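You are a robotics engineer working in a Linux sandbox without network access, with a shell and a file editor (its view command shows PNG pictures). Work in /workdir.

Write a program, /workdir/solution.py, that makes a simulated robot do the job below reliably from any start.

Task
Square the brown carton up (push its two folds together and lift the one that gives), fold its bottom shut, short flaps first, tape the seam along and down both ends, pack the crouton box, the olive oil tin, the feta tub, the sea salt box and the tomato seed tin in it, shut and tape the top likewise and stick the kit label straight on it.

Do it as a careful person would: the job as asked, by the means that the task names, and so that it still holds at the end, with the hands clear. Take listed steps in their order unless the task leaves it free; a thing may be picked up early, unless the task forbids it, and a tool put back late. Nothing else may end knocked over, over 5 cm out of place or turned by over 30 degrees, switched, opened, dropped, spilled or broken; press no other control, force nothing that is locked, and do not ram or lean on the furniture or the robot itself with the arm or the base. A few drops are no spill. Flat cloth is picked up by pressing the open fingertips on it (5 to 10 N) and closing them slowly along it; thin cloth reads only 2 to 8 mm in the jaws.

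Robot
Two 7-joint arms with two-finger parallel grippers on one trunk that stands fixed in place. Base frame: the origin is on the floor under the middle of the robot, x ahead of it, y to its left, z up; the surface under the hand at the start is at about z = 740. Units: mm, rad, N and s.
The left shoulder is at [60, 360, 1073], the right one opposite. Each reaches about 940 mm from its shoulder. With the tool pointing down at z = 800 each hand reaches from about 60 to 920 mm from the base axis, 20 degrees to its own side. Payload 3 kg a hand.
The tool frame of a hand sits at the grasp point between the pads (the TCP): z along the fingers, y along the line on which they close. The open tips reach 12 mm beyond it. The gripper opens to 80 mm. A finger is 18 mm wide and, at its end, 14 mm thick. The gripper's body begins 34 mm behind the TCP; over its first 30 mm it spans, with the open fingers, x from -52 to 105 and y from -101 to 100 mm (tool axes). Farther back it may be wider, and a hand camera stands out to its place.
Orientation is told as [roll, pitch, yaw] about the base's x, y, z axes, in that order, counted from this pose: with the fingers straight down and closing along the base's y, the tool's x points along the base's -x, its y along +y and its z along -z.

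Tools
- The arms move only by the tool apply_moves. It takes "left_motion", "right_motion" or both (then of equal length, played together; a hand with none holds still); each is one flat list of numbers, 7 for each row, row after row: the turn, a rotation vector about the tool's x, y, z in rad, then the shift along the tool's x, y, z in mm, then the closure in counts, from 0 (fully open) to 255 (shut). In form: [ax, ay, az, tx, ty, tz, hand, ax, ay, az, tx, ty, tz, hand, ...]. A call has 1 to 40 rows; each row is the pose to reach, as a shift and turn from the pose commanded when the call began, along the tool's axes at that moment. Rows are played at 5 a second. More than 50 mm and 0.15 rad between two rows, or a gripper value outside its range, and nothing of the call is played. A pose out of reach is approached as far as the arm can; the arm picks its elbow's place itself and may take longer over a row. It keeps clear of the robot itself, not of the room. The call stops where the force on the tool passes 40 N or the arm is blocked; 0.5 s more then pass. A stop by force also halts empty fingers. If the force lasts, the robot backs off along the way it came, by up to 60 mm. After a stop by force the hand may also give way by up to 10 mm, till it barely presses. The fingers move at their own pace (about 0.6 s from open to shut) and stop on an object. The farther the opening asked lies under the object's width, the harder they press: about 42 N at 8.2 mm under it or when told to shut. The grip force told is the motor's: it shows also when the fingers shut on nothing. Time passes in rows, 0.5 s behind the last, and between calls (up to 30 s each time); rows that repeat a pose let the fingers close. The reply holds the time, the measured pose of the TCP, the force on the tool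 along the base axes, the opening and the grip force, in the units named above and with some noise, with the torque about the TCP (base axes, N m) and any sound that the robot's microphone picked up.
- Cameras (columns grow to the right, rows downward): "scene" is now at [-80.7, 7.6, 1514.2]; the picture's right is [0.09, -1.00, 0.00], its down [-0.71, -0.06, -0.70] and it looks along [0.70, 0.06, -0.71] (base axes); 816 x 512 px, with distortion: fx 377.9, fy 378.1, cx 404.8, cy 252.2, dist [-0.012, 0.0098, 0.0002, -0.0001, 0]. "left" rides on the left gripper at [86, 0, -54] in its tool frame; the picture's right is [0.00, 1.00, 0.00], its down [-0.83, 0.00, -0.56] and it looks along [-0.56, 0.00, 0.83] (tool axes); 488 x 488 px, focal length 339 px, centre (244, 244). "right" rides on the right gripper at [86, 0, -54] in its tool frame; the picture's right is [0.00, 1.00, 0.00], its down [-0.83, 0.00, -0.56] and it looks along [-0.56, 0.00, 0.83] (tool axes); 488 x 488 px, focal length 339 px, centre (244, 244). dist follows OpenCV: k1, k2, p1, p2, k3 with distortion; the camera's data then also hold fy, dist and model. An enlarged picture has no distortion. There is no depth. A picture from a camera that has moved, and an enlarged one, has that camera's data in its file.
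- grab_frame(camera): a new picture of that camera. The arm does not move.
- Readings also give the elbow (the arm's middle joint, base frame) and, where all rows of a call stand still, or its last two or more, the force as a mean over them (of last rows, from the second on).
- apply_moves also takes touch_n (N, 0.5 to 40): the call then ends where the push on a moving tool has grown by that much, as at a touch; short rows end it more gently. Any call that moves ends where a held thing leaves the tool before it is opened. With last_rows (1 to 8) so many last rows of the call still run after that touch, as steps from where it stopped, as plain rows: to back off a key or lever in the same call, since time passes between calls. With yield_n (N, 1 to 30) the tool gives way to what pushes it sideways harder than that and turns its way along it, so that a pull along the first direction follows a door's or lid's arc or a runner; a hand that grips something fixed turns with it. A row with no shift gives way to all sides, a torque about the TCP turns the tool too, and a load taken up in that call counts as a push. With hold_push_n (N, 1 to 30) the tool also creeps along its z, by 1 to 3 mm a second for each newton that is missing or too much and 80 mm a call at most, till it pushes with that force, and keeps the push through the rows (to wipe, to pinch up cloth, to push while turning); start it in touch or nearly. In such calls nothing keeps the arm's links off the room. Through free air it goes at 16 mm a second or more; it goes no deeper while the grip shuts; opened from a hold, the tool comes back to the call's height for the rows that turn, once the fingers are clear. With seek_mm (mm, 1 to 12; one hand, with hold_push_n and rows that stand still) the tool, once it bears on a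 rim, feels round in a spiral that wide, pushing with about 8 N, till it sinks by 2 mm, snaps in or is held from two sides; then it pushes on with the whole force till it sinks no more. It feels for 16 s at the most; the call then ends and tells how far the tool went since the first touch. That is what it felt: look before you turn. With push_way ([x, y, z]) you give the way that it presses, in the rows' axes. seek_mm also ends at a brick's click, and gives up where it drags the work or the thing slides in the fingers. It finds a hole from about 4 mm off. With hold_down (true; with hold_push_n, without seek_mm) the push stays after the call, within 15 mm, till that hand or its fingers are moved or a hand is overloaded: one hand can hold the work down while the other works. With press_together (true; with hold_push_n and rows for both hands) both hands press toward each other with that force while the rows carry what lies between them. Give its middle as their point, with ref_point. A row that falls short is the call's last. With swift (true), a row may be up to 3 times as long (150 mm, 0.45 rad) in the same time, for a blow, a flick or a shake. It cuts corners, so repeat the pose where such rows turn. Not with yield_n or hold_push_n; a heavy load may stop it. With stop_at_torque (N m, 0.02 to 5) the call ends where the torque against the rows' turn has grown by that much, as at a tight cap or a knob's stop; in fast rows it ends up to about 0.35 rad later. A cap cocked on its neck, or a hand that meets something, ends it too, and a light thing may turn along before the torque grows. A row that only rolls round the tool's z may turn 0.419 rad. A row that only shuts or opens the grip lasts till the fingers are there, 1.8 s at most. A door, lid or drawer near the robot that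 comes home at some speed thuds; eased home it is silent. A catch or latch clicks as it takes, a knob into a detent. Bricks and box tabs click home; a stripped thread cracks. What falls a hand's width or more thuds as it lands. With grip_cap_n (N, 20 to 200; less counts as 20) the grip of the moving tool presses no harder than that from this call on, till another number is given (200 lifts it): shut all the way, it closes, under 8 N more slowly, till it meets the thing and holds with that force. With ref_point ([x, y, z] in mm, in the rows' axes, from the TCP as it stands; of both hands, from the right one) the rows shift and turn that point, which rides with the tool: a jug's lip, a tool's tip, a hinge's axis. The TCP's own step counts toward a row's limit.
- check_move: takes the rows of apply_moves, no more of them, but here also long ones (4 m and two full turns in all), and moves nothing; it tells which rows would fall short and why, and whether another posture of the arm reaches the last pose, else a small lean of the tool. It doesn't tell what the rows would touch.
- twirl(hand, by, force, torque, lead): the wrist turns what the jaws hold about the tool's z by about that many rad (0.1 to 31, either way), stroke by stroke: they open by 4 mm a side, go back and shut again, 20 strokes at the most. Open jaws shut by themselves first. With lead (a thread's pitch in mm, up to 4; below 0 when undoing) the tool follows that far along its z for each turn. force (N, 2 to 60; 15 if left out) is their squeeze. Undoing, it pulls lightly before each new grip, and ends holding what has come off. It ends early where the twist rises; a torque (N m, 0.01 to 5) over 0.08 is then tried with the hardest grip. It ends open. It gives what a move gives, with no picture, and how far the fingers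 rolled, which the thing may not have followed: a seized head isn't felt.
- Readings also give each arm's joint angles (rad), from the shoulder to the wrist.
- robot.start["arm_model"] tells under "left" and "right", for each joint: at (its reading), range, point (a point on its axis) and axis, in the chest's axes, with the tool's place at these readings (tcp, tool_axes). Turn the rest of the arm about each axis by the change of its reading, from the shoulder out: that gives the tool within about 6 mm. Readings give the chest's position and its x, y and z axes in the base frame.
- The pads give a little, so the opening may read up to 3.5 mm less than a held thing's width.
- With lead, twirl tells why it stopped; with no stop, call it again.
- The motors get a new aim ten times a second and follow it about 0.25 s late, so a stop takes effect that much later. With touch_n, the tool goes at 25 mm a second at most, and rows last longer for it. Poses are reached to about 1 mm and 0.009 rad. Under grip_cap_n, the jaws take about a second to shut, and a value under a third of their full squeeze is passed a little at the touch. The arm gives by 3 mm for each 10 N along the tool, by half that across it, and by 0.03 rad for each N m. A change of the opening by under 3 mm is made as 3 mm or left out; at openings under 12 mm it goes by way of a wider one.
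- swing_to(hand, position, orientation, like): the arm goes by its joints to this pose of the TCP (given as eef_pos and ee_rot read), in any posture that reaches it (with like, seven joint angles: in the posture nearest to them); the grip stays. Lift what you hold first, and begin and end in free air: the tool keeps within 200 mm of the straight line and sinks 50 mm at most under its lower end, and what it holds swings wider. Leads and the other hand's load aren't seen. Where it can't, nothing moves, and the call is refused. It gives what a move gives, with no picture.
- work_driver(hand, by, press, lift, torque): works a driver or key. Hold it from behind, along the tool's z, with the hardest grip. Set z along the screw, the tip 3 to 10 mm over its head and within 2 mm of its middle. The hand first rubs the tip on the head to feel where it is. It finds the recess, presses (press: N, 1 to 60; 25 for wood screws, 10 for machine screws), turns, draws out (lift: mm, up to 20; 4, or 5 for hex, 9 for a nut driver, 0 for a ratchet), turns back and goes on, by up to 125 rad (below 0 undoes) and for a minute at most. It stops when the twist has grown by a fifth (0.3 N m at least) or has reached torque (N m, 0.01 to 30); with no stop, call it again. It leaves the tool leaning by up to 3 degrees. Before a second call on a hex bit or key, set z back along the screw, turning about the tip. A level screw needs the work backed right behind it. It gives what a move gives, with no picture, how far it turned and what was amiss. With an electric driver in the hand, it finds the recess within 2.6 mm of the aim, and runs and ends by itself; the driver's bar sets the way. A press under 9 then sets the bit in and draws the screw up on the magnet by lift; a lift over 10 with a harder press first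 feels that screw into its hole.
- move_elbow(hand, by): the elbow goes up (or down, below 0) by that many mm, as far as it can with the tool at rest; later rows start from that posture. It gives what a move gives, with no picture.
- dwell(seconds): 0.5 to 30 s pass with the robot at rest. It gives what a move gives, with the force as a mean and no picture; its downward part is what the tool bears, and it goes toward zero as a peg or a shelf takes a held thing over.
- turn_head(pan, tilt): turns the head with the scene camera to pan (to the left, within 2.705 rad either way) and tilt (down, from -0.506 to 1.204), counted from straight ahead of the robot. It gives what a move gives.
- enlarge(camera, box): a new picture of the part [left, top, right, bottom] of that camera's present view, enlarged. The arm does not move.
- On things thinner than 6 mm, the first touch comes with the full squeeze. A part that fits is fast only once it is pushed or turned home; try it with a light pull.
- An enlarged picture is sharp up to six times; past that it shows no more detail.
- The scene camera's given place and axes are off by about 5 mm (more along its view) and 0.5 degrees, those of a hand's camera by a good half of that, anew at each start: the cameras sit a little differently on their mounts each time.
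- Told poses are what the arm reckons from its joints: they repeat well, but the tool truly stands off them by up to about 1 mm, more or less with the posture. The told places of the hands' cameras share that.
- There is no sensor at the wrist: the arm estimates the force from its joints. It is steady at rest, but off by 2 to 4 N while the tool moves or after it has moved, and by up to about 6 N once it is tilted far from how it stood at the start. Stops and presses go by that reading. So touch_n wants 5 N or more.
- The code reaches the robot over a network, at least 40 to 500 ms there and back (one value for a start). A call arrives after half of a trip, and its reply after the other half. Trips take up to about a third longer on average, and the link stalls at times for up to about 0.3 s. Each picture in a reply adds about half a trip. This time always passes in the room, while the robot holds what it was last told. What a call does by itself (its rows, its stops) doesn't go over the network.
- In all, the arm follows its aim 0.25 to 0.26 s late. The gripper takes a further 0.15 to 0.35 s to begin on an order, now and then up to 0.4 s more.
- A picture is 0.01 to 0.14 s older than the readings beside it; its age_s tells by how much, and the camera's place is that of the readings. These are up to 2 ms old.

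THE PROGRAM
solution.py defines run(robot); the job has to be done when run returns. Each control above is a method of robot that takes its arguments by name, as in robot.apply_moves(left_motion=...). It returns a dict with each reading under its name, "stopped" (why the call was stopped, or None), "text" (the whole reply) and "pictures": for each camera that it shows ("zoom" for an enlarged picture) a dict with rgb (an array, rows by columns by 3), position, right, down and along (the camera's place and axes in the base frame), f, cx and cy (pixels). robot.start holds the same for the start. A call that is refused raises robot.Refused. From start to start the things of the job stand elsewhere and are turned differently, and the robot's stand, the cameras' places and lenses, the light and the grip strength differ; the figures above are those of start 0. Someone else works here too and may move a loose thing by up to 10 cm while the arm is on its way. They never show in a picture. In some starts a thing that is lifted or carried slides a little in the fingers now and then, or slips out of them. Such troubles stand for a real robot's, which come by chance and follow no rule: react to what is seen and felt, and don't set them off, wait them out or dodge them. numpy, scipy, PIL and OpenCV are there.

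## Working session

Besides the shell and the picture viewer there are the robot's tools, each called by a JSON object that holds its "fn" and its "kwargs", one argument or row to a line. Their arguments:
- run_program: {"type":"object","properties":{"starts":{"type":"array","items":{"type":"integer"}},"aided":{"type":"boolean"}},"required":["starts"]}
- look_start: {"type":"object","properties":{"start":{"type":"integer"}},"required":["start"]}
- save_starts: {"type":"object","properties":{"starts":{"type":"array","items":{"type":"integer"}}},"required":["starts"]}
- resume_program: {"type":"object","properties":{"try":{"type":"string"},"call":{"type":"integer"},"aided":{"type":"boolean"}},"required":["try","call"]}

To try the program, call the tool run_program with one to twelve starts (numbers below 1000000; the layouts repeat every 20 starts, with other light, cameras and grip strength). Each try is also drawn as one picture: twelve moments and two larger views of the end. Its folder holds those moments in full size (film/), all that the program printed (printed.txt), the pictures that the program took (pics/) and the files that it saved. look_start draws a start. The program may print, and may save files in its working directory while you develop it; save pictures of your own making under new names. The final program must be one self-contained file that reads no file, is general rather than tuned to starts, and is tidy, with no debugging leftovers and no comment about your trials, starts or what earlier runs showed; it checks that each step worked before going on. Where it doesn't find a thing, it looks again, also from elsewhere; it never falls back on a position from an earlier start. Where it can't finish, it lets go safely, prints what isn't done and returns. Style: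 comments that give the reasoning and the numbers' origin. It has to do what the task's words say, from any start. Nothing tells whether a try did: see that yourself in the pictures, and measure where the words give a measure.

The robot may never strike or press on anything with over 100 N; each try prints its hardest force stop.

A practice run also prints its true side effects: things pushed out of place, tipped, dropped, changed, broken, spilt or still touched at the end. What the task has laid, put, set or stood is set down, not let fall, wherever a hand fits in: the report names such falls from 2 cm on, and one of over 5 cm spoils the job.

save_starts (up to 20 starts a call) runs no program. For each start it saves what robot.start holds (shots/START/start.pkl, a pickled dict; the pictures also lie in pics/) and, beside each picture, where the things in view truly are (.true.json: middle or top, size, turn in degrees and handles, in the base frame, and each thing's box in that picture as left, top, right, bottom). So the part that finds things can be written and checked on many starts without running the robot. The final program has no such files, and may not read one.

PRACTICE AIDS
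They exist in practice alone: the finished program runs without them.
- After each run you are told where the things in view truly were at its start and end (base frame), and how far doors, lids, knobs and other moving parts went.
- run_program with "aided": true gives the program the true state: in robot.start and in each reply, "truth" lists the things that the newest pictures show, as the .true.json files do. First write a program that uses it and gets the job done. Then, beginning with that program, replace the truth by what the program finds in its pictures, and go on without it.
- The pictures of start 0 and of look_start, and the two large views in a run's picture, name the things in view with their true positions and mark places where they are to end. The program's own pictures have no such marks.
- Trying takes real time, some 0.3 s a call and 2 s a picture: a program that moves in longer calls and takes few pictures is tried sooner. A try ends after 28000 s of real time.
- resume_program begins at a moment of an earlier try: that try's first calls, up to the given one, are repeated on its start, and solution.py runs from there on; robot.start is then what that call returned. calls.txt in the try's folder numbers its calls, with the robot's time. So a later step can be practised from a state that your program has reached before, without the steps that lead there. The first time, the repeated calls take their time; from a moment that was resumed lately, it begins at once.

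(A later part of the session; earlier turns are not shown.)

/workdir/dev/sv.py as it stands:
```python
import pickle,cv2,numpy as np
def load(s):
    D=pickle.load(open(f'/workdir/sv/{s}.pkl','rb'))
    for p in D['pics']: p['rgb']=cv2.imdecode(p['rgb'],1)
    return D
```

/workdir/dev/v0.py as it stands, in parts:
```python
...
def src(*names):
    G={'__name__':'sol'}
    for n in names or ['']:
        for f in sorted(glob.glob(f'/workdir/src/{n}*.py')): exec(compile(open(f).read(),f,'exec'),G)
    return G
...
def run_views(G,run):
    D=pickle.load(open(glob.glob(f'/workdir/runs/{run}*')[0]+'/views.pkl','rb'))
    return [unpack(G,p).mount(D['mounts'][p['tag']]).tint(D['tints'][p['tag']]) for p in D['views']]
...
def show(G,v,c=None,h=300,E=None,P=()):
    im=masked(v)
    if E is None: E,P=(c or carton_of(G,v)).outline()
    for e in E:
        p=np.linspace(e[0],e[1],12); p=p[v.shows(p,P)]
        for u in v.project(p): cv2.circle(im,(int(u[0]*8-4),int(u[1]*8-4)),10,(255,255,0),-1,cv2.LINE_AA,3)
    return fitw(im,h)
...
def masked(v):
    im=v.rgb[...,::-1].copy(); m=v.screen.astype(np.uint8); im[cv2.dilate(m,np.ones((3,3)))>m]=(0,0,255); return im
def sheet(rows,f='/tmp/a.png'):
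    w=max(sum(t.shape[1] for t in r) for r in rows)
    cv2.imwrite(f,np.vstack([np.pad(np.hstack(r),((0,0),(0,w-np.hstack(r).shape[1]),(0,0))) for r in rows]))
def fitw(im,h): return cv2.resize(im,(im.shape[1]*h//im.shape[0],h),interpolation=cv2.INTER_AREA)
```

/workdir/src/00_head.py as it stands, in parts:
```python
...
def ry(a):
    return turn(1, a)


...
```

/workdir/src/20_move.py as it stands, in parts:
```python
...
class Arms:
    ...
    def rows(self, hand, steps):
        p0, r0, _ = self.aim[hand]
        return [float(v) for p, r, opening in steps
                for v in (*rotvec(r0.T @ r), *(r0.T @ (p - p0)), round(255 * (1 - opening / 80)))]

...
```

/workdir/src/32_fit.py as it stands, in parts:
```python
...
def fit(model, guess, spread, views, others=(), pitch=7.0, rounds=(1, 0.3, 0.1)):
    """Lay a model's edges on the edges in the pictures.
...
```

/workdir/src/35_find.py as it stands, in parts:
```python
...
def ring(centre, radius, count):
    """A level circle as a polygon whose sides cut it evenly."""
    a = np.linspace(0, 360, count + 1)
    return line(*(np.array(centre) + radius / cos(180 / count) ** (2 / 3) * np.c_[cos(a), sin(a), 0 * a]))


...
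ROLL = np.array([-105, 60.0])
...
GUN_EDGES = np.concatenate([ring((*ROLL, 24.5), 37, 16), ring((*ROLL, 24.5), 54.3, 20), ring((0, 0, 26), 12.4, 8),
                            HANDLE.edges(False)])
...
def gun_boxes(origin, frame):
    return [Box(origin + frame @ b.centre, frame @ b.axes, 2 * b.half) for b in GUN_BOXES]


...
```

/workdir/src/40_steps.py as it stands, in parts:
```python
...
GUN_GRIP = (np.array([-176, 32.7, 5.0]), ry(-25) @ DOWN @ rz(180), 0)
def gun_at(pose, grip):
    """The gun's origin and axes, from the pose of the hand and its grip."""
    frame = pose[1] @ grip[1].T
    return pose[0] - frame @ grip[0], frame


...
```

```bash
cd /workdir && dev/lg 075_start3 220 234 250; dev/lg 075_start7 253 260 250; dev/lg 075_start6 250 252 250;  dev/lg 075_start2 186 205 170
```

```text
220 lay_tape t390 l:634 -11 941 F -2 0 16 o17 r:472 212 1023 F 2 2 -3 o22 [tape INr 28 -16 22 -54 -2 -24 y-57 t94 d3]
221 lay_tape t391 l:634 -11 941 F -2 1 16 o17 r:477 202 1030 F 3 5 -4 o22
222 lay_tape t392 l:633 -11 941 F -1 0 16 o17 r:480 193 1037 F 1 7 -2 o22
223 lay_tape t394 l:633 -11 941 F -1 -1 16 o17 r:484 185 1044 F -1 11 2 o23
224 lay_tape t395 l:633 -12 941 F -1 -3 15 o17 r:488 175 1049 F -1 12 6 o23
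# -28 127.4 -56.0 F 5 11 6 | -2 -2 15 
225 lay_tape t397 l:633 -12 941 F -0 -2 16 o17 r:471 213 1070 F 2 1 -4 o22
226 nudge<lay_tape t399 l:631 -9 1030 F 1 -0 -0 o17 r:472 213 1141 F 3 2 -4 o22 [brown at 485 -34 876 y-65 t90 d9]
227 swing<go<stand_by<lay_tape t401 l:623 404 1226 F -1 -1 1 o17 r:471 213 1141 F 4 1 -3 o22
228 swing<go<stand_by<lay_tape t403 l:348 651 1321 F -1 0 1 o17 r:471 213 1141 F 4 1 -4 o22
229 swing<go<stand_by<lay_tape t405 l:381 539 1100 F -0 0 -0 o17 r:472 213 1141 F 4 1 -3 o22
230 go<stand_by<lay_tape t406 l:380 540 1100 F 1 1 0 o80 r:471 213 1141 F 4 1 -4 o22
refused swing_to it found no way there; nothing moved
231 swing<go<put_gun_back t408 l:380 541 1100 F 0 0 0 o80 r:334 264 1149 F 3 1 -3 o22
refused swing_to it found no way there; nothing moved
refused swing_to it found no way there; nothing moved
232 go<put_gun_back t409 l:380 541 1100 F 0 0 0 o80 r:281 274 1146 F 3 0 -3 o22
refused swing_to it found no way there; nothing moved
233 go<put_gun_back t410 l:380 541 1100 F 0 0 0 o80 r:281 274 1146 F 3 0 -3 o22
# FAILED in tape_bottom call 233 Stopped('out of reach axes: [[1.0, 0.0, 0.0], [0.0, 1.0, 0.0], [0.0, 0.0, 1.0]]\nhead pan, tilt: [0.002, 0.85]') ['tape_bottom:2057', 'tape:2047', 'put_gun_back:1959', 'go:1541', 'travel:488', 'move:409']
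234 film 
253 swing<go<stand_by<lay_tape t439 l:646 395 1199 F 1 0 0 o17 r:500 265 1126 F -2 3 -6 o22
254 swing<go<stand_by<lay_tape t442 l:353 646 1322 F -0 -1 -2 o17 r:500 264 1126 F -2 3 -6 o22
255 swing<go<stand_by<lay_tape t444 l:380 541 1100 F 0 -0 -0 o17 r:500 265 1126 F -2 2 -6 o22
256 go<stand_by<lay_tape t446 l:380 539 1100 F 0 0 0 o80 r:500 265 1126 F -2 2 -6 o22
refused swing_to it found no way there; nothing moved
257 swing<go<put_gun_back t447 l:380 539 1100 F 0 -0 0 o80 r:379 275 1084 F -1 2 -5 o22
refused swing_to it found no way there; nothing moved
refused swing_to it found no way there; nothing moved
258 go<put_gun_back t449 l:380 539 1100 F 0 -1 0 o80 r:372 273 1081 F -2 3 -5 o22
# FAILED in tape_bottom call 258 Stopped('out of reach axes: [[1.0, 0.0, 0.0], [0.0, 1.0, 0.0001], [0.0, -0.0001, 1.0]]\nhead pan, tilt: [0.002, 0.85]') ['tape_bottom:2057', 'tape:2047', 'put_gun_back:1959', 'go:1541', 'travel:488', 'move:409']
259 film 
250 lay_tape t453 l:669 -77 940 F -1 -1 16 o16 r:504 187 1055 F -3 1 -3 o22
251 nudge<lay_tape t455 l:668 -76 989 F 0 0 -2 o17 r:506 186 1092 F -2 2 -7 o22
# FAILED in tape_bottom call 251 Stopped('out of reach axes: [[1.0, 0.0, -0.0002], [0.0, 1.0, 0.0], [0.0002, 0.0, 1.0]]\nhead pan, tilt: [-0.002, 0.852]') ['tape_bottom:2057', 'tape:2046', 'lay_tape:2040', 'nudge:445', 'move:409']
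252 film 
186 press<lay_tape t334 l:540 14 943 F -3 -0 8 o64 r:647 -266 1183 F -1 4 -7 o22
187 press<lay_tape t335 l:541 14 943 F -3 -1 16 o64 r:647 -266 1183 F -1 4 -7 o22
# held -175.4 80.6 F 0 4 -7 | -3 0 16 
188 lay_tape t337 l:541 14 943 F -3 -1 16 o64 r:645 -262 1057 F -1 4 -5 o22
189 lay_tape t339 l:541 14 943 F -3 -1 17 o64 r:638 -244 1058 F -0 4 -5 o22
190 lay_tape t340 l:541 14 943 F -3 -1 17 o64 r:634 -235 1057 F -1 3 -6 o22
191 press<lay_tape t341 l:541 14 943 F -3 -1 17 o64 r:634 -234 1057 F -1 2 -5 o22
192 press<lay_tape t342 l:541 14 943 F -3 -2 17 o64 r:633 -232 1057 F -1 3 -5 o22
193 press<lay_tape t343 l:541 14 943 F -3 -1 17 o64 r:633 -230 1057 F -2 4 -6 o22
194 press<lay_tape t344 l:541 14 943 F -3 -1 17 o64 r:632 -229 1058 F -1 3 -5 o22
195 press<lay_tape t345 l:541 14 943 F -3 -1 17 o64 r:632 -227 1057 F -1 3 -5 o22
196 press<lay_tape t346 l:541 14 943 F -3 -1 17 o64 r:631 -226 1057 F 0 3 -5 o22
197 press<lay_tape t347 l:541 14 943 F -3 -1 17 o64 r:631 -225 1057 F 1 2 -5 o22
198 press<lay_tape t348 l:541 14 943 F -3 -1 17 o64 r:630 -224 1057 F -0 2 -5 o22
199 press<lay_tape t349 l:541 14 943 F -3 -1 17 o64 r:630 -223 1057 F 0 1 -6 o22
200 press<lay_tape t350 l:541 14 943 F -3 -1 17 o64 r:629 -222 1057 F 0 2 -6 o22
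201 press<lay_tape t351 l:541 14 943 F -3 -1 17 o64 r:629 -221 1057 F 0 1 -6 o22
202 press<lay_tape t352 l:541 14 943 F -3 -1 17 o64 r:628 -220 1058 F 0 1 -5 o22 [tape INr 26 -19 23 -53 2 -25 y37 t96 d3]
203 press<lay_tape t353 l:541 14 943 F -3 -1 17 o64 r:628 -219 1058 F -0 1 -6 o23
204 press<lay_tape t355 l:541 14 943 F -3 -1 17 o64 r:628 -218 1057 F 0 2 -6 o23
# FAILED in tape_bottom call 204 Unfinished('the roller does not meet the carton') ['tape_bottom:2057', 'tape:2046', 'lay_tape:2001']
205 film 
```

```bash
cd /workdir && cat src/30_view.py | sed -n 1,75p; cat src/32_fit.py; cat src/38_eyes.py; cat dev/v0.py
```

```text
# ---------------------------------------------------------------------------------------------
# Pictures and cameras

class View:
    """A picture with its camera. The mount's error, once known, is taken off the told place."""

    def __init__(self, picture, camera):
        self.camera = camera
        self.rgb = np.ascontiguousarray(picture['rgb'])
        self.f = picture['f']
        self.centre = np.array([picture['cx'], picture['cy']])
        self.told = (np.array(picture['position'], float),
                     Rotation.from_matrix(np.c_[picture['right'], picture['down'], picture['along']]).as_matrix())
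        self.eye, self.axes = self.told
        self.size = np.array(self.rgb.shape[1::-1])
        smooth = cv2.GaussianBlur(self.rgb.astype(np.float32), (0, 0), 0.7)
        self.log = np.log(smooth + 25)  # an edge then has the same step in sun and in shade
        self.hsv = cv2.cvtColor(smooth / 255, cv2.COLOR_RGB2HSV)
        self.screen = np.zeros(self.rgb.shape[:2], np.float32)  # 1 where the robot is in the way

    def tint(self, shift):
        self.hsv[..., 0] -= shift
        return self

    def mount(self, error):
        """error: shift (mm) and rotation vector (rad) in the camera's own axes."""
        eye, a = self.told
        self.eye, self.axes = eye + a @ error[:3], a @ rotmat(error[3:])
        return self

    def project(self, points):
        d = (np.asarray(points, float) - self.eye) @ self.axes
        return self.centre + self.f * d[..., :2] / np.maximum(d[..., 2:], 1e-3)

    def rays(self, uv):
        d = (np.asarray(uv, float) - self.centre) / self.f
        return unit(np.concatenate([d, np.ones_like(d[..., :1])], -1) @ self.axes.T)

    def inside(self, uv, rim=2):
        return ((uv >= rim) & (uv <= self.size - rim)).all(-1)

    def shows(self, points, boxes=()):
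        """Whether points are in the picture, and hidden neither by the robot nor by the boxes."""
        uv = self.project(points)
        seen = self.inside(uv, 3) & (sample(self.screen, uv) < 0.5)
        for box in boxes:
            seen &= ~box.hides(points, self.eye)
        return seen


def sample(image, uv):
    """Bilinear values of an image at points of any shape; the border is repeated."""
    flat = (np.asarray(uv) - PIXEL).reshape(-1, 2).astype(np.float32)
    count = len(flat)
    flat = np.concatenate([flat, np.zeros((-count % 1024, 2), np.float32)]).reshape(-1, 1024, 2)
    out = cv2.remap(image, flat, None, cv2.INTER_LINEAR, borderMode=cv2.BORDER_REPLICATE)
    return out.reshape((-1,) + image.shape[2:])[:count].reshape(np.shape(uv)[:-1] + image.shape[2:])


PIXEL = 0.5  # picture coordinates count from the corner of the first pixel, arrays from its middle


def plane_grid(x0, x1, y0, y1, step, z):
    gx, gy = np.meshgrid(np.arange(x0, x1, step), np.arange(y0, y1, step), indexing='ij')
    return np.stack([gx, gy, np.full(gx.shape, float(z))], -1)


def shared_marks(views):
    """Marks that pictures have in common: each mark's picture and place in it, and pairs of marks."""
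    step, level = 0.8, TABLE + 30
    sift = cv2.SIFT_create(2000, contrastThreshold=0.015)
    places, codes = [], []
    for v in views:


def colour(view, points, hue, width, pale=0.2):
    """0 to 1: how well the picture has this hue at the points. Glare only takes saturation away."""
    h, s, _ = np.moveaxis(sample(view.hsv, view.project(points)), -1, 0)
    return np.clip(2 - 2 * np.abs(wrap(h - hue)) / width, 0, 1) * np.clip(s / pale - 0.5, 0, 1)


def whiteness(view, points):
    _, s, v = np.moveaxis(sample(view.hsv, view.project(points)), -1, 0)
    return np.clip(2.5 - s / 0.1, 0, 1) * np.clip((v - 0.45) / 0.2, 0, 1)


def mean_of_views(views, points, measure, boxes=()):
    """Mean of measure(view, points) over the pictures that show each point; 0 where none does."""
    total, count = np.zeros((2,) + points.shape[:-1], np.float32)
    for v in views:
        seen = v.shows(points, boxes)
        if seen.any():
            total[seen] += measure(v, points[seen])
            count += seen
    return total / np.maximum(count, 1)


def fit(model, guess, spread, views, others=(), pitch=7.0, rounds=(1, 0.3, 0.1)):
    """Lay a model's edges on the edges in the pictures.

    model(numbers) gives edges (pairs of ends) and the blocks that can hide them. The numbers are
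    sought within about twice the spread. Returns them and the share of the seen edges that lie on
    an edge of a picture.
    """
    x, spread = np.array(guess, float), np.array(spread, float)
    rng = np.random.default_rng(0)
    ends = model(x)[0]
    counts = np.maximum(1, norm(ends[:, 1] - ends[:, 0]) // pitch).astype(int)
    which = np.repeat(np.arange(len(ends)), counts)
    part = np.concatenate([(np.arange(n) + 0.5) / n for n in counts])[:, None]
    half, quality = 40, 0.0  # a profile across an edge has 2 * half + 1 samples

    def points(numbers):
        e, blocks = model(numbers)
        return e[which, 0] * (1 - part) + e[which, 1] * part, unit(e[which, 1] - e[which, 0]), blocks

    for scale in rounds:
        p, along, blocks = points(x)
        moved = [points(x + 0.01 * d)[0] for d in np.diag(spread * scale)]
        slopes, peaks, steps = [], [], []
        for v in views:
            seen = v.shows(p, list(blocks) + list(others))
            uv = v.project(p[seen])
            tangent = v.project(p[seen] + along[seen]) - uv
            # An edge seen end on tells nothing.
            long = norm(tangent) > 0.3 * v.f / norm(p[seen] - v.eye)
            if long.sum() < 4:
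                continue
            seen[seen], uv, tangent = long, uv[long], unit(tangent[long])
            across = tangent[:, ::-1] * [1, -1]
            slope = np.stack([((v.project(m[seen]) - uv) * across).sum(1) for m in moved], 1) / 0.01
            step = max(0.25, 2.5 * np.percentile(norm(slope), 90) / half)
            line = uv[:, None] + across[:, None] * (np.arange(-half, half + 1) * step)[:, None]
            shift = across[:, None] * max(0.8, step * 0.6)
            jump = sum(sample(v.log, line + shift + t * tangent[:, None]) - sample(v.log, line - shift + t * tangent[:, None])
                       for t in (-2, 0, 2)) / 3
            strength = norm(jump)
            crest = strength >= ndimage.maximum_filter1d(strength, 3, axis=1)
            peaks.append(crest * strength ** 2 / (strength ** 2 + 0.12 ** 2))
            slopes.append(slope / step)
            steps.append(np.full(len(slope), step))
        if not slopes:
            return x, 0.0
        slopes, peaks, steps = np.concatenate(slopes), np.concatenate(peaks), np.concatenate(steps)
        rows, reach = np.arange(len(slopes)), np.arange(-12, 13)
        width = 4.0 if scale == rounds[-1] else 2.5
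        pull = np.exp(ndimage.grey_dilation(np.log(peaks + 1e-4), structure=-0.5 * (reach[None] / width) ** 2))
        pull[:, [0, -1]] = pull.mean()

        def score(d):
            at = np.clip(d @ slopes.T + half, 0, 2 * half - 1e-6)
            i = at.astype(int)
            return (pull[rows, i] * (i + 1 - at) + pull[rows, i + 1] * (at - i)).mean(1)

        # Draw trials, then draw again round the best of them, ever closer.
        trials = np.r_[np.zeros((1, len(x))), rng.normal(0, 1, (500 if scale == 1 else 150, len(x)))]
        for size in (0.4, 0.25, 0.15, 0.08, 0.04, 0.02):
            best = trials[np.argsort(-score(trials))[:6]]
            trials = np.r_[best, np.repeat(best, 20, 0) + rng.normal(0, size, (120, len(x)))]
        scores = score(trials)
        x, quality = x + trials[scores.argmax()] * spread * scale, scores.max()
    return x, quality


class Eyes:
    """Takes pictures, with the mounts' errors and the colour casts taken off and the robot masked."""

    BALL = unit(np.array([p for p in itertools.product((-1, 0, 1), repeat=3) if any(p)])) * 1.15

    def __init__(self, arms):
        self.arms, self.mounts, self.tints, self.wide = arms, {}, {}, None

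    def robot_parts(self):
        for hand in HANDS:
            p, r = self.arms.pose(hand)
            for centre, radius in zip(arm_balls(self.arms.joints(hand), hand), ARM_RADII):
                yield centre + radius * self.BALL
            yield MIRROR[hand] @ SHOULDER + (85, 110, 130) * self.BALL
            for points in ([b.at(Box.CORNERS * (b.half + 2)) for b in HAND_BOXES]
                           + [finger(self.arms.opening(hand), s) * (1.3, 1, 1) for s in (1, -1)]):
                yield p + points @ r.T

    def view(self, picture, camera):
        v = View(picture, camera).mount(self.mounts.get(camera, np.zeros(6))).tint(self.tints.get(camera, 0))
        for points in self.robot_parts():
            ahead = points[(points - v.eye) @ v.axes[:, 2] > 40]
            if len(ahead) > 2:
                cv2.fillConvexPoly(v.screen, cv2.convexHull(v.project(ahead).astype(np.int32)), 1)
        v.screen = cv2.dilate(v.screen, np.ones((9, 9)))
        return v

    def hand(self, hand):
        return self.view(self.arms.robot.grab_frame(camera=hand)['pictures'][hand], hand)

    def aim_head(self):
        """Turn the head to the table once; the scene camera's error is known for this place alone."""
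        self.arms.take(self.arms.robot.turn_head(pan=0, tilt=0.85))
        self.wide = View(self.arms.robot.grab_frame(camera='scene')['pictures']['scene'], 'scene')

    def scene(self, area, top=TABLE + 80):
        """An enlarged picture of an area of the table (x from, to, y from, to) up to a height."""
        uv = self.wide.project(np.array(list(itertools.product(area[:2], area[2:], (TABLE, top)))))
        low = np.clip(uv.min(0), 0, self.wide.size - 60)
        box = np.r_[low, np.clip(uv.max(0), low + 60, self.wide.size)].round().astype(int)
        return self.view(self.arms.robot.enlarge(camera='scene', box=box.tolist())['pictures']['zoom'], 'scene')
import sys,time,pickle,glob,numpy as np,cv2
sys.path.insert(0,'/workdir/dev')
from sv import load
def src(*names):
    G={'__name__':'sol'}
    for n in names or ['']:
        for f in sorted(glob.glob(f'/workdir/src/{n}*.py')): exec(compile(open(f).read(),f,'exec'),G)
    return G
TR=pickle.load(open('/workdir/sv/truths.pkl','rb'))
def unpack(G,p):
    p=dict(p); p['rgb']=cv2.imdecode(p['rgb'],1)[...,::-1]; v=G['View'](p,p['tag']); v.screen=cv2.imdecode(p['screen'],0).astype(np.float32); v.info=p; return v
def views(G,s,cal=True):
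    P=load(s)['pics'][1:]; E=pickle.load(open('/workdir/sv/cal.pkl','rb'))[s]
    V=[G['View'](p,p['tag'] if p['tag'] in ('left','right') else 'scene') for p in P]
    for v in V:
        v.mount(E[v.camera])
        if v.camera!='scene': v.screen[335:,:125]=1; v.screen[335:,363:]=1
    t=G['tints'](V); G['TINT']=t
    return [v.tint(t[v.camera]) for v in V]
def flat_truth(T):
    t=T['brown carton']; a=np.radians(t['yaw']); return np.array(t['centre'][:2])+85*np.array([np.cos(a),np.sin(a)]),t['yaw']+90
def run_views(G,run):
    D=pickle.load(open(glob.glob(f'/workdir/runs/{run}*')[0]+'/views.pkl','rb'))
    return [unpack(G,p).mount(D['mounts'][p['tag']]).tint(D['tints'][p['tag']]) for p in D['views']]
def carton_of(G,v):
    k=v.info['carton']; return G['Carton'](k['xy'],k['yaw'],k['bottom_up'],k['skew'],k['flaps'],k.get('taped',False))
def show(G,v,c=None,h=300,E=None,P=()):
    im=masked(v)
    if E is None: E,P=(c or carton_of(G,v)).outline()
    for e in E:
        p=np.linspace(e[0],e[1],12); p=p[v.shows(p,P)]
        for u in v.project(p): cv2.circle(im,(int(u[0]*8-4),int(u[1]*8-4)),10,(255,255,0),-1,cv2.LINE_AA,3)
    return fitw(im,h)
def crop(v,P,edges=None,r=60,out=190,col=(255,255,0),more=None):
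    uv=v.project(P); k=r*v.f/np.linalg.norm(P-v.eye); z=out/(2*k)
    M=np.array([[z,0,out/2-z*(uv[0]-.5)-.5],[0,z,out/2-z*(uv[1]-.5)-.5]]); im=cv2.warpAffine(masked(v),M,(out,out),flags=cv2.INTER_CUBIC)
    for E,c in ((edges,col),(more,(255,0,255))):
        if E is not None:
            for e in E:
                p=e[0]+(e[1]-e[0])*np.linspace(0,1,max(2,int(np.linalg.norm(e[1]-e[0])*out/r/16)))[:,None]
                for u in (v.project(p)-uv)*z+out/2-.5: cv2.circle(im,(int(round(u[0]*8)),int(round(u[1]*8))),6,c,-1,cv2.LINE_AA,3)
    return im
def masked(v):
    im=v.rgb[...,::-1].copy(); m=v.screen.astype(np.uint8); im[cv2.dilate(m,np.ones((3,3)))>m]=(0,0,255); return im
def sheet(rows,f='/tmp/a.png'):
    w=max(sum(t.shape[1] for t in r) for r in rows)
    cv2.imwrite(f,np.vstack([np.pad(np.hstack(r),((0,0),(0,w-np.hstack(r).shape[1]),(0,0))) for r in rows]))
def fitw(im,h): return cv2.resize(im,(im.shape[1]*h//im.shape[0],h),interpolation=cv2.INTER_AREA)
```

```bash
cd /workdir && grep -n "GUN_" src/35_find.py | head; sed -n '/^GUN_/,/^def find_gun/p' src/35_find.py | head -80; cat > /tmp/t.py <<'E'
from v0 import *
G=src(); rows=[]
for s in (2,3,4,7):
    V=[v for v in run_views(G,f'075_start{s}') if v.info['stage']=='tape_bottom'][-3:]
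    pose=V[0].info['poses']['right'][:2]
    o,F=G['gun_at'](pose,G['GUN_GRIP']); E=o+G['GUN_EDGES']@F.T; P=G['gun_boxes'](o,F)[:4]
    rows.append([show(G,v,h=330,E=E,P=P) for v in V])
sheet(rows[1:3])
E
./py /tmp/t.py
```

```text
121:GUN_LEVEL = TABLE + 29
124:GUN_EDGES = np.concatenate([ring((*ROLL, 24.5), 37, 16), ring((*ROLL, 24.5), 54.3, 20), ring((0, 0, 26), 12.4, 8),
126:GUN_BOXES = [Box((*ROLL, 0), rz(a), (101, 42, 50)) for a in (0, 45, 90, 135)] + [
130:GUN_BALLS = np.array([[0, 0, 0, 35], [*ROLL, 0, 62], [-50, 25, 0, 45], [-220, 33, 0, 25], [-275, 33, 0, 25]])
134:    return [Box(origin + frame @ b.centre, frame @ b.axes, 2 * b.half) for b in GUN_BOXES]
139:    grid = plane_grid(*area, 4.0, GUN_LEVEL + 20)
144:        return np.array([x[0], x[1], GUN_LEVEL]) - rz(x[2]) @ [*ROLL, 0]
148:        return o + GUN_EDGES @ frame.T, [Box(o + frame @ HANDLE.centre, frame, 2 * HANDLE.half)]
GUN_LEVEL = TABLE + 29
ROLL = np.array([-105, 60.0])
HANDLE = Box((-230.5, 32.7, 0), np.eye(3), (129, 21, 30))
GUN_EDGES = np.concatenate([ring((*ROLL, 24.5), 37, 16), ring((*ROLL, 24.5), 54.3, 20), ring((0, 0, 26), 12.4, 8),
                            HANDLE.edges(False)])
GUN_BOXES = [Box((*ROLL, 0), rz(a), (101, 42, 50)) for a in (0, 45, 90, 135)] + [
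    Box((*ROLL, 0), np.eye(3), (28, 28, 58)), Box(HANDLE.centre, np.eye(3), (132, 24, 34)),
    Box((-35, 15, 0), rz(-20), (100, 36, 54)), Box((-130, 35, -27), np.eye(3), (135, 50, 4))]

GUN_BALLS = np.array([[0, 0, 0, 35], [*ROLL, 0, 62], [-50, 25, 0, 45], [-220, 33, 0, 25], [-275, 33, 0, 25]])


def gun_boxes(origin, frame):
    return [Box(origin + frame @ b.centre, frame @ b.axes, 2 * b.half) for b in GUN_BOXES]


def find_gun(views, area, others=()):
```

View /tmp/a.png

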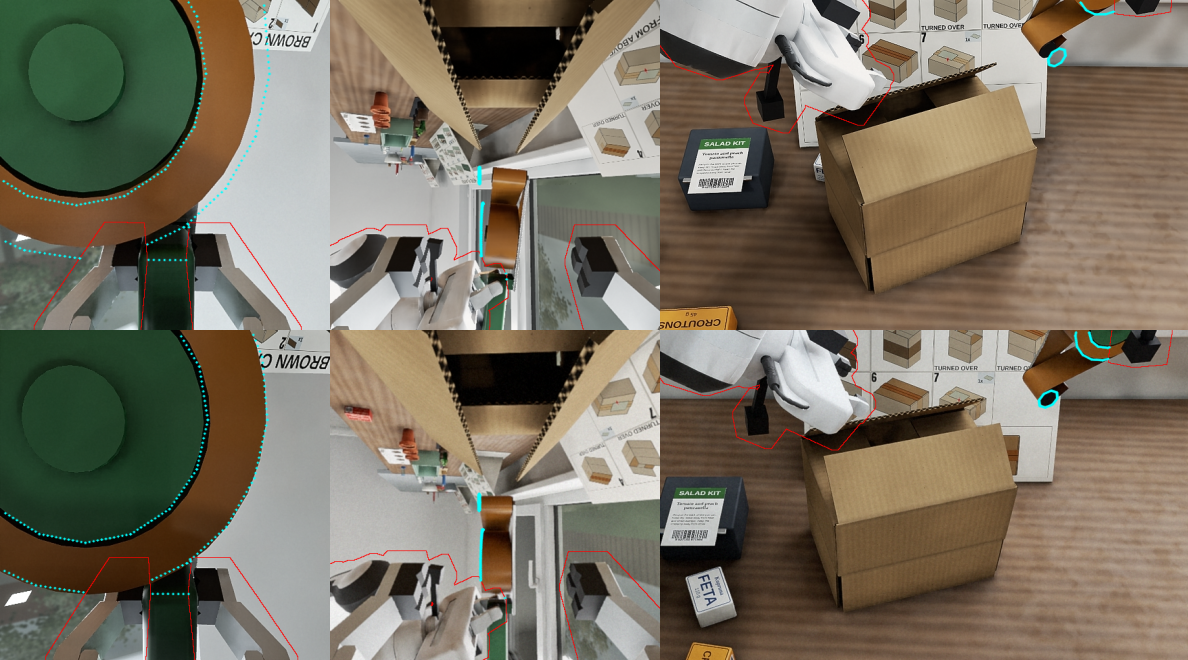

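```bash
cd /workdir && cat src/35_find.py
```

```text
# ---------------------------------------------------------------------------------------------
# The things of the job. Sizes were measured in pictures from several sides.

# Length, width and height; hue, its tolerance and the saturation that counts. Feta is white.
GOODS = {
    'crouton box': ((100, 54, 40), (39, 18, 0.42)),
    'olive oil tin': ((90, 50, 32), (95, 36, 0.2)),
    'feta tub': ((70, 52, 36), None),
    'sea salt box': ((70, 46, 32), (211, 30, 0.2)),
    'tomato seed tin': ((60, 42, 22), (3, 18, 0.13)),
}
WHOLE_TABLE = (220, 900, -760, 760)


def near(xy, reach):
    return xy[0] - reach, xy[0] + reach, xy[1] - reach, xy[1] + reach


def line(*points):
    p = np.array(points, float)
    return np.stack([p[:-1], p[1:]], 1)


def ring(centre, radius, count):
    """A level circle as a polygon whose sides cut it evenly."""
    a = np.linspace(0, 360, count + 1)
    return line(*(np.array(centre) + radius / cos(180 / count) ** (2 / 3) * np.c_[cos(a), sin(a), 0 * a]))


def oblong(cells, middle, size):
    return (np.abs(cells - middle) - np.array(size) / 2).max(-1)


def match(layers, grid, reach, yaws, count=3):
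    """The best places (x, y, yaw, score) for shapes that are filled and have a bare rim.

    layers: pairs of a map over the grid and a function that gives the distance from the shape.
    """
    step = grid[1, 0, 0] - grid[0, 0, 0]
    n = int((reach + 16) / step)
    cells = np.stack(np.meshgrid(*[np.arange(-n, n + 1) * step] * 2, indexing='ij'), -1)
    scores = np.zeros((len(yaws),) + grid.shape[:2], np.float32)
    for (i, yaw), (image, shape) in itertools.product(enumerate(yaws), layers):
        out = shape(cells @ rz(yaw)[:2, :2])
        fill, rim = out < 0, (out > 4) & (out < 16)
        kernel = (fill / fill.sum() - rim / rim.sum()).astype(np.float32)
        scores[i] += cv2.filter2D(image, -1, kernel, borderType=cv2.BORDER_CONSTANT) / len(layers)
    best, turned, found = scores.max(0), scores.argmax(0), []
    for _ in range(count):
        i = np.unravel_index(best.argmax(), best.shape)
        found.append((*grid[i][:2], yaws[turned[i]], best[i]))
        best[norm(grid[..., :2] - grid[i][:2]) < 50] = -1
    return [f for f in found if f[3] > max(0.08, 0.25 * found[0][3])]


def best_fit(model, places, spread, views, others, least, turns=(0,), pitch=7.0):
    """The numbers (x, y, yaw) of the place where both colour and edges agree best, or None."""
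    best, top = None, 0
    for (*guess, filled), extra in itertools.product(places, turns):
        x, quality = fit(model, np.add(guess, (0, 0, extra)), spread, views, others, pitch)
        if DEBUG: DEBUG.append((quality, filled))  # DEV
        if quality > least and quality * min(filled, 0.2) > top:
            best, top = x, quality * min(filled, 0.2)
    return best


DEBUG = []  # DEV


def find_good(name, views, area, others=(), size=None, foot=TABLE):
    """The block of one of the goods, or None."""
    size, hue = size or GOODS[name][0], GOODS[name][1]
    grid = plane_grid(*area, 4.0, foot + size[2])
    image = mean_of_views(views, grid, (lambda v, p: colour(v, p, *hue)) if hue else whiteness, others)
    for box in others:
        image[box.distance(grid - Z * size[2] / 2) < -3] = 0

    def model(x):
        # Edges are rounded by about 1 mm, and a frame is printed 2.5 mm inside the top's outline.
        box = standing(x, x[2], np.subtract(size, (1.6, 1.6, 0.4)), foot)
        frame = np.array([(1, 1), (1, -1), (-1, -1), (-1, 1), (1, 1)]) * (np.array(size[:2]) / 2 - 2.5)
        return np.concatenate([box.edges(), line(*box.at(np.c_[frame, [size[2] / 2] * 5]))]), [box]

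    places = match([(image, lambda c: oblong(c, 0, size[:2]))], grid, np.hypot(*size[:2]) / 2, np.arange(0, 180, 10), 5)
    # The sides have the top's colour, so a squat box can seem turned by a quarter.
    x = best_fit(model, places, (5, 5, 7), views, others, 0.48, (0, 90))
    return None if x is None else standing(x, x[2], size, foot)


# The flat carton in its own axes: the flaps for the bottom toward -x, the folds at y = +-206.5.
# Seen from above are a short wall (left of the slots at y = 35) and a long wall.
FLAT_EDGES = np.concatenate([
    line((-48, 206.5, 746), (48, 206.5, 746)), line((-48, -206.5, 752), (48, -206.5, 752)),
    *[line((55 * s, -202.6, 752.6), (137.3 * s, -202.6, 752.6), (137.3 * s, 33, 752.6), (55 * s, 33, 752.6))
      for s in (1, -1)],
    *[line((55 * s, 203, 747), (133.7 * s, 203, 747), (133.7 * s, 37, 752.6), (55 * s, 37, 752.6)) for s in (1, -1)]])


def flat_block(flat):
    return standing(flat, flat[2], (275, 413, 13))


def card(view, points):
    """Card is some 12 degrees yellower than the wood."""
    return colour(view, points, WOOD + 13, 9, 0.14)


def find_flat(views, area, others=()):
    """Middle and yaw of the flat carton, or None."""
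    grid = plane_grid(*area, 6.0, TABLE + 10)
    image = mean_of_views(views, grid, card, others)
    places = match([(image, lambda c: oblong(c, 0, (272, 410)))], grid, 250, np.arange(-90, 90, 4), 2)
    return best_fit(lambda x: (FLAT_EDGES @ rz(x[2]).T + [x[0], x[1], 0], []), places, (7, 7, 2.5), views, others,
                    0.5, pitch=12)


# The tape gun lies on its side plate. Its axes: the origin in the middle of the roller, x from the
# handle to the roller, y toward the roll and the blade, z up from the plate.
GUN_LEVEL = TABLE + 29
ROLL = np.array([-105, 60.0])
HANDLE = Box((-230.5, 32.7, 0), np.eye(3), (129, 21, 30))
GUN_EDGES = np.concatenate([ring((*ROLL, 24.5), 37, 16), ring((*ROLL, 24.5), 54.3, 20), ring((0, 0, 26), 12.4, 8),
                            HANDLE.edges(False)])
GUN_BOXES = [Box((*ROLL, 0), rz(a), (101, 42, 50)) for a in (0, 45, 90, 135)] + [
    Box((*ROLL, 0), np.eye(3), (28, 28, 58)), Box(HANDLE.centre, np.eye(3), (132, 24, 34)),
    Box((-35, 15, 0), rz(-20), (100, 36, 54)), Box((-130, 35, -27), np.eye(3), (135, 50, 4))]

GUN_BALLS = np.array([[0, 0, 0, 35], [*ROLL, 0, 62], [-50, 25, 0, 45], [-220, 33, 0, 25], [-275, 33, 0, 25]])


def gun_boxes(origin, frame):
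    return [Box(origin + frame @ b.centre, frame @ b.axes, 2 * b.half) for b in GUN_BOXES]


def find_gun(views, area, others=()):
    """The gun's origin and axes as it lies on the table, or None. Hub and handle are mint green."""
    grid = plane_grid(*area, 4.0, GUN_LEVEL + 20)
    image = mean_of_views(views, grid, lambda v, p: colour(v, p, 142, 36, 0.1), others)
    layers = [(image, lambda c: norm(c) - 37), (image, lambda c: oblong(c, HANDLE.centre[:2] - ROLL, (129, 22)))]

    def origin(x):
        return np.array([x[0], x[1], GUN_LEVEL]) - rz(x[2]) @ [*ROLL, 0]

    def model(x):
        o, frame = origin(x), rz(x[2])
        return o + GUN_EDGES @ frame.T, [Box(o + frame @ HANDLE.centre, frame, 2 * HANDLE.half)]

    x = best_fit(model, match(layers, grid, 200, np.arange(-180, 180, 5), 2), (4, 4, 3), views, others, 0.45)
    return None if x is None else (origin(x), rz(x[2]))


# The label lies on its feeder, x from its free end to its green band; the feeder's middle is 26 mm
# along x from the label's.
LABEL_LEVEL = TABLE + 75
LABEL_EDGES = np.concatenate([line((35, 38.5, 0), (-57.5, 38.5, 0), (-57.5, -38.5, 0), (35, -38.5, 0), (35, 38.5, 0)),
                              line((35, 38.5, 0), (57.5, 38.5, 0), (57.5, -38.5, 0), (35, -38.5, 0))])


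def find_label(views, area, others=()):
    """Middle and yaw of the label on its feeder, or None."""
    grid = plane_grid(*area, 4.0, LABEL_LEVEL)
    layers = [(mean_of_views(views, grid, whiteness, others), lambda c: oblong(c, (-11, 0), (92, 76))),
              (mean_of_views(views, grid, lambda v, p: colour(v, p, 112, 40, 0.15), others),
               lambda c: oblong(c, (46, 0), (22, 76)))]
    return best_fit(lambda x: (LABEL_EDGES @ rz(x[2]).T + [x[0], x[1], LABEL_LEVEL], []),
                    match(layers, grid, 70, np.arange(-180, 180, 8)), (4, 4, 5), views, others, 0.5)


def label_boxes(label):
    """The label and its feeder."""
    return [standing(label, label[2], (116, 78, 3), LABEL_LEVEL - 2),
            standing(label[:2] + (rz(label[2]) @ [26, 0, 0])[:2], label[2], (118, 120, 75))]


def find_front(views, others):
    """x of the table's front edge. The scene camera also sees the lower edge of the 30 mm top."""
    def model(x):
        top = Box((x[0] + 300, 0, TABLE - 15), rz(x[1]), (600, 1000, 30))
        return np.concatenate([line(top.at((-300, -450, z)), top.at((-300, 450, z))) for z in (-15, 15)]), [top]

    fits = [fit(model, (x, 0), (12, 0.5), views, others, 25, (1, 0.2)) for x in range(220, 500, 40)]
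    return max(fits, key=lambda f: f[1])[0][0]


def leaflet_box(x):
    """The leaflet is an A3 sheet that leans back by 27 degrees; x tells its foot's middle and its yaw."""
    frame = rz(x[2]) @ ry(27)
    return Box(np.r_[x[:2], TABLE + 2] + frame @ (60, 0, 148.5), frame, (120, 420, 297))


def find_leaflet(views, area, others=()):
    """The block of the leaflet and its stand, or None."""
    def model(x):
        return line(*leaflet_box(x).at(np.array([(-1, 1, 1), (-1, 1, -1), (-1, -1, -1), (-1, -1, 1), (-1, 1, 1)])
                                       * (60, 210, 148.5))), []

    # From the robot's head the sheet covers the table behind its foot.
    grid = plane_grid(max(area[0], 500), area[1] + 300, *area[2:], 8.0, TABLE)
    image = mean_of_views([v for v in views if v.camera == 'scene'], grid, whiteness)
    places = match([(image, lambda c: oblong(c, (30, 0), (60, 440)))], grid, 230, np.arange(-21, 22, 3), 4)
    x = best_fit(model, places, (8, 12, 2), views, others, 0.4, pitch=15)
    return None if x is None else leaflet_box(x)


def find_clutter(views, known, front):
    """Points over the things on the table that are no part of the job: no picture shows wood there."""
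    grid = plane_grid(front + 20, 900, -850, 850, 5.0, TABLE)
    bare, seen = np.zeros((2,) + grid.shape[:2], bool)
    for v in views:
        shown = v.shows(grid)
        _, s, light = np.moveaxis(sample(v.hsv, v.project(grid)), -1, 0)
        bare |= shown & (colour(v, grid, WOOD + 1, 9, 0.12) > 0.8) & (s < 0.6) & (light > 0.2)
        seen |= shown
    for box in known:
        bare |= box.distance(grid + Z) < 25
    return grid[::2, ::2][ndimage.binary_opening(seen & ~bare, np.ones((5, 5)))[::2, ::2]]


# For each thing: how to find it, the blocks that it fills, and how far it reaches from the first one.
THINGS = {
    'flat carton': (find_flat, lambda flat: [flat_block(flat)], 260),
    'tape gun': (find_gun, lambda gun: gun_boxes(*gun), 210),
    'kit label': (find_label, label_boxes, 80),
    'leaflet': (find_leaflet, lambda box: [box], 300),
    **{name: (functools.partial(find_good, name), lambda box: [box], 70) for name in GOODS},
}
```

```bash
cd /workdir && cat > /tmp/t.py <<'E'
from v0 import *
G=src(); globals().update({k:v for k,v in G.items() if k not in ('sample',)})
FAR=np.concatenate([ring((*ROLL,-24.5),54.3,20),ring((0,0,-24.5),12.4,8)])
def fg(views,pose,guess,E):
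    def grip(x): return guess[0] + (x[0], 0, x[1]), ry(x[2]) @ guess[1], 0
    def model(x):
        o,f=gun_at(pose,grip(x)); return o+E@f.T, gun_boxes(o,f)[:4]
    fits=[fit(model,(0,0,0),sp,views,(),3) for sp in ((1.5,1.5,1),(6,5,4))]
    return max(fits,key=lambda f:f[1]),grip
for run,s in [('075',2),('075',3),('075',4),('075',5),('075',6),('075',7),('068',0)]:
    V=[v for v in run_views(G,f'{run}_start{s}') if v.info['stage']=='tape_bottom']
    i=[k for k,v in enumerate(V) if v.camera=='scene' and v.info['poses']['right'][2]<30]
    if not i: continue
    V=V[i[0]-2:i[0]+1]
    pose=V[0].info['poses']['right'][:2]; t=V[0].info['truth']['green tape gun']
    out=f'{s} '
    for name,vs,E in (('R',V[:1],GUN_EDGES),('RLS',V,GUN_EDGES),('RLS+',V,np.r_[GUN_EDGES,FAR]),('LS+',V[1:],np.r_[GUN_EDGES,FAR])):
        t0=time.time(); (x,q),grip=fg(vs,pose,GUN_GRIP,E); o,F=gun_at(pose,grip(x))
        c=(np.array(t['centre'])-o)@F-(-141.5,49.5,0); h=(np.array(t['handles'][0])-o)@F-(-234,32.7,0)
        out+=f'| {name} {x.round(1)} q{q:.2f} a{c[0]:.1f} k{c[2]+(c[2]-h[2])*141.5/92.5:.1f} '
    print(out,'%.1fs'%(time.time()-t0))
E
./py /tmp/t.py
```

```text
2 | R [  0.1  -3.7 -10.1] q0.50 a-0.1 k8.4 | RLS [ 0.1 -2.6 -6.6] q0.66 a-0.3 k-1.2 | RLS+ [-1.3 -1.9 -6.4] q0.67 a-1.8 k-1.3 | LS+ [-0.2 -2.  -6.4] q0.79 a-0.7 k-1.4  0.0s
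3 | R [ 1.2  5.9 -3.5] q0.48 a-0.5 k-3.7 | RLS [-0.4 -0.8 -7. ] q0.71 a-1.6 k0.4 | RLS+ [-0.4 -0.7 -6.9] q0.69 a-1.6 k0.3 | LS+ [-0.2 -1.1 -7. ] q0.76 a-1.4 k0.3  0.1s
4 | R [ 0.5 -2.  -1.8] q0.51 a-1.5 k4.6 | RLS [1.5 0.9 0.1] q0.60 a-0.6 k1.7 | RLS+ [ 1.3  0.5 -0.2] q0.60 a-0.8 k1.9 | LS+ [2.2 0.7 0.1] q0.69 a0.1 k1.4  0.1s
5 | R [-1.1  4.2  3.7] q0.53 a-0.2 k-7.0 | RLS [-0.6  2.6  1.2] q0.54 a0.7 k-0.7 | RLS+ [-0.4  1.8  0. ] q0.54 a1.0 k2.1 | LS+ [-1.9  1.6 -0.1] q0.63 a-0.5 k2.2  0.1s
6 | R [-1.1  1.8  2.9] q0.47 a-0.6 k-5.6 | RLS [-0.9 -0.7 -0.1] q0.63 a-0.1 k1.3 | RLS+ [-1.1 -1.3 -0.4] q0.65 a-0.2 k1.6 | LS+ [-0.9 -1.5 -0.5] q0.76 a-0.0 k1.6  0.0s
7 | R [-0.  -1.5 -1.9] q0.41 a-1.2 k5.0 | RLS [ 0.8 -1.2 -0.2] q0.59 a-0.6 k0.0 | RLS+ [ 0.8 -0.8 -0. ] q0.62 a-0.5 k-0.1 | LS+ [ 0.6 -0.9 -0.1] q0.75 a-0.8 k0.1  0.0s
```

```bash
cd /workdir
cat > /tmp/t.py <<'E'
from v0 import *
G=src(); globals().update({k:v for k,v in G.items() if k not in ('sample',)})
V=[v for v in run_views(G,'075_start5') if v.info['stage']=='pack']
W=[v for v in V if v.camera!='scene' and abs(v.info['poses'][v.camera][0][2]-1010)<5]
print(len(V),len(W),[v.info['call'] for v in W])
S=[v for v in V if v.camera=='scene'][-1]
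sheet([[fitw(masked(v),280) for v in W[0:8:2]],[fitw(masked(v),280) for v in W[1:8:2]],[fitw(masked(v),280) for v in W[8:]]+[fitw(masked(S),280)]])
E
./py /tmp/t.py; dev/lg 075_start5 276 306 150
```

```text
26 10 [291, 304, 320, 333, 367, 374, 389, 396, 418, 425]
276 hand<see_carton<look_at_carton<turn_upright 
277 scene<see_carton<look_at_carton<turn_upright 
# carton 551 79 10.3 0.3 1 1 -0 0 q0.61 TRUE C 636 95 792 y-80 t90 bbf=90 btf=1 bw=90 fbf=90 lbf=90 lw=90 rbf=90 rw=90
##### pack
278 swing<go<pick<put_in t617 l:444 377 845 F -3 -1 -0 o79 r:583 -106 1003 F 1 1 0 o80
279 go<pick<put_in t619 l:444 375 845 F -3 -0 -0 o68 r:582 -106 1004 F 0 0 0 o80
280 jaws<pick<put_in t620 l:444 375 845 F -3 -0 -0 o68 r:582 -106 1004 F 1 1 0 o80
281 hand<look<pick<put_in 
282 pick<put_in t623 l:444 378 800 F -2 -1 2 o68 r:582 -106 1004 F 0 1 1 o80
283 pick<put_in t625 l:444 378 776 F -3 -2 1 o68 r:582 -106 1004 F 0 1 0 o80
284 jaws<pick<put_in t628 l:444 378 776 F -4 -2 1 o53 r:582 -106 1004 F 0 1 0 o80
285 pick<put_in t630 l:444 378 795 F -3 -2 -1 o53 r:582 -106 1004 F 1 1 -0 o80 [crouton INl -0 -1 15 y-10 t0]
286 nudge<pick<put_in t632 l:444 378 930 F -2 2 0 o53 r:582 -105 1004 F 0 1 -0 o80
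287 swing<go<put_in t635 l:613 326 1098 F -2 -4 -1 o53 r:582 -105 1004 F 1 2 -1 o80
288 swing<go<put_in t637 l:698 185 1260 F -2 -2 -2 o53 r:582 -106 1004 F 1 1 -0 o80
289 swing<go<put_in t639 l:576 84 1010 F -2 1 -1 o53 r:582 -106 1004 F 0 1 -0 o80
290 go<put_in t640 l:577 84 1010 F -1 1 -1 o53 r:582 -105 1004 F 0 1 -0 o80
291 hand<see_carton<put_in 
292 scene<see_carton<put_in 
# carton 552 79 10.2 0.2 -1 1 0 0 q0.65 TRUE C 636 95 792 y-80 t90 bbf=90 btf=1 bw=90 fbf=90 lbf=90 lw=90 rbf=90 rw=90
293 put_in t644 l:577 84 920 F -1 0 0 o53 r:582 -106 1004 F -0 0 -0 o80
294 put_in t651 l:574 104 792 F -4 -0 -0 o53 r:582 -105 1004 F -1 -0 0 o80
295 put_in t653 l:574 104 784 F -2 -3 2 o53 r:582 -105 1004 F -1 -0 0 o80
# crouton box False level 784.0 -2 -2 2 0.6 0.6 -0.2 2.0 -0.1 0.6 0.7
296 jaws<let_go<put_in t656 l:574 104 784 F -2 -3 2 o66 r:582 -105 1004 F -1 0 1 o80 [crouton at 573 107 766 y10 t5]
297 push_to_end<put_in t657 l:574 103 807 F -3 -1 0 o66 r:582 -105 1004 F -1 -0 1 o80
298 jaws<push_to_end<put_in t660 l:574 103 807 F -3 -1 0 o0 r:582 -105 1004 F -1 -0 0 o80
299 push_to_end<put_in t664 l:582 58 807 F -3 0 -1 o0 r:582 -105 1003 F -0 0 0 o80
300 push_to_end<put_in t666 l:582 58 784 F -2 -1 1 o0 r:582 -105 1004 F 0 0 0 o80
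# behind False -2 -0 1
301 push_to_end<put_in t671 l:576 91 784 F -3 -3 1 o80 r:582 -105 1004 F 0 0 0 o80 [crouton at 563 172 767 y11 t0 d66]
# pushed -3 -2 1
302 push_to_end<put_in t673 l:578 84 788 F -3 -1 1 o60 r:582 -105 1004 F 0 0 0 o80
303 put_in t676 l:577 84 1009 F 1 -3 0 o60 r:582 -105 1004 F 0 1 -0 o80
304 hand<see_carton<put_in 
305 scene<see_carton<put_in 
# carton 552 79 10.3 0.0 -0 1 0 0 q0.68 TRUE C 636 95 792 y-80 t90 bbf=90 btf=1 bw=90 fbf=90 lbf=90 lw=90 rbf=90 rw=90
#    true 28 89 767 1 0
306 swing<go<pick<put_in t680 l:661 310 1000 F -4 -1 -0 o60 r:582 -105 1003 F 0 1 -1 o80
```

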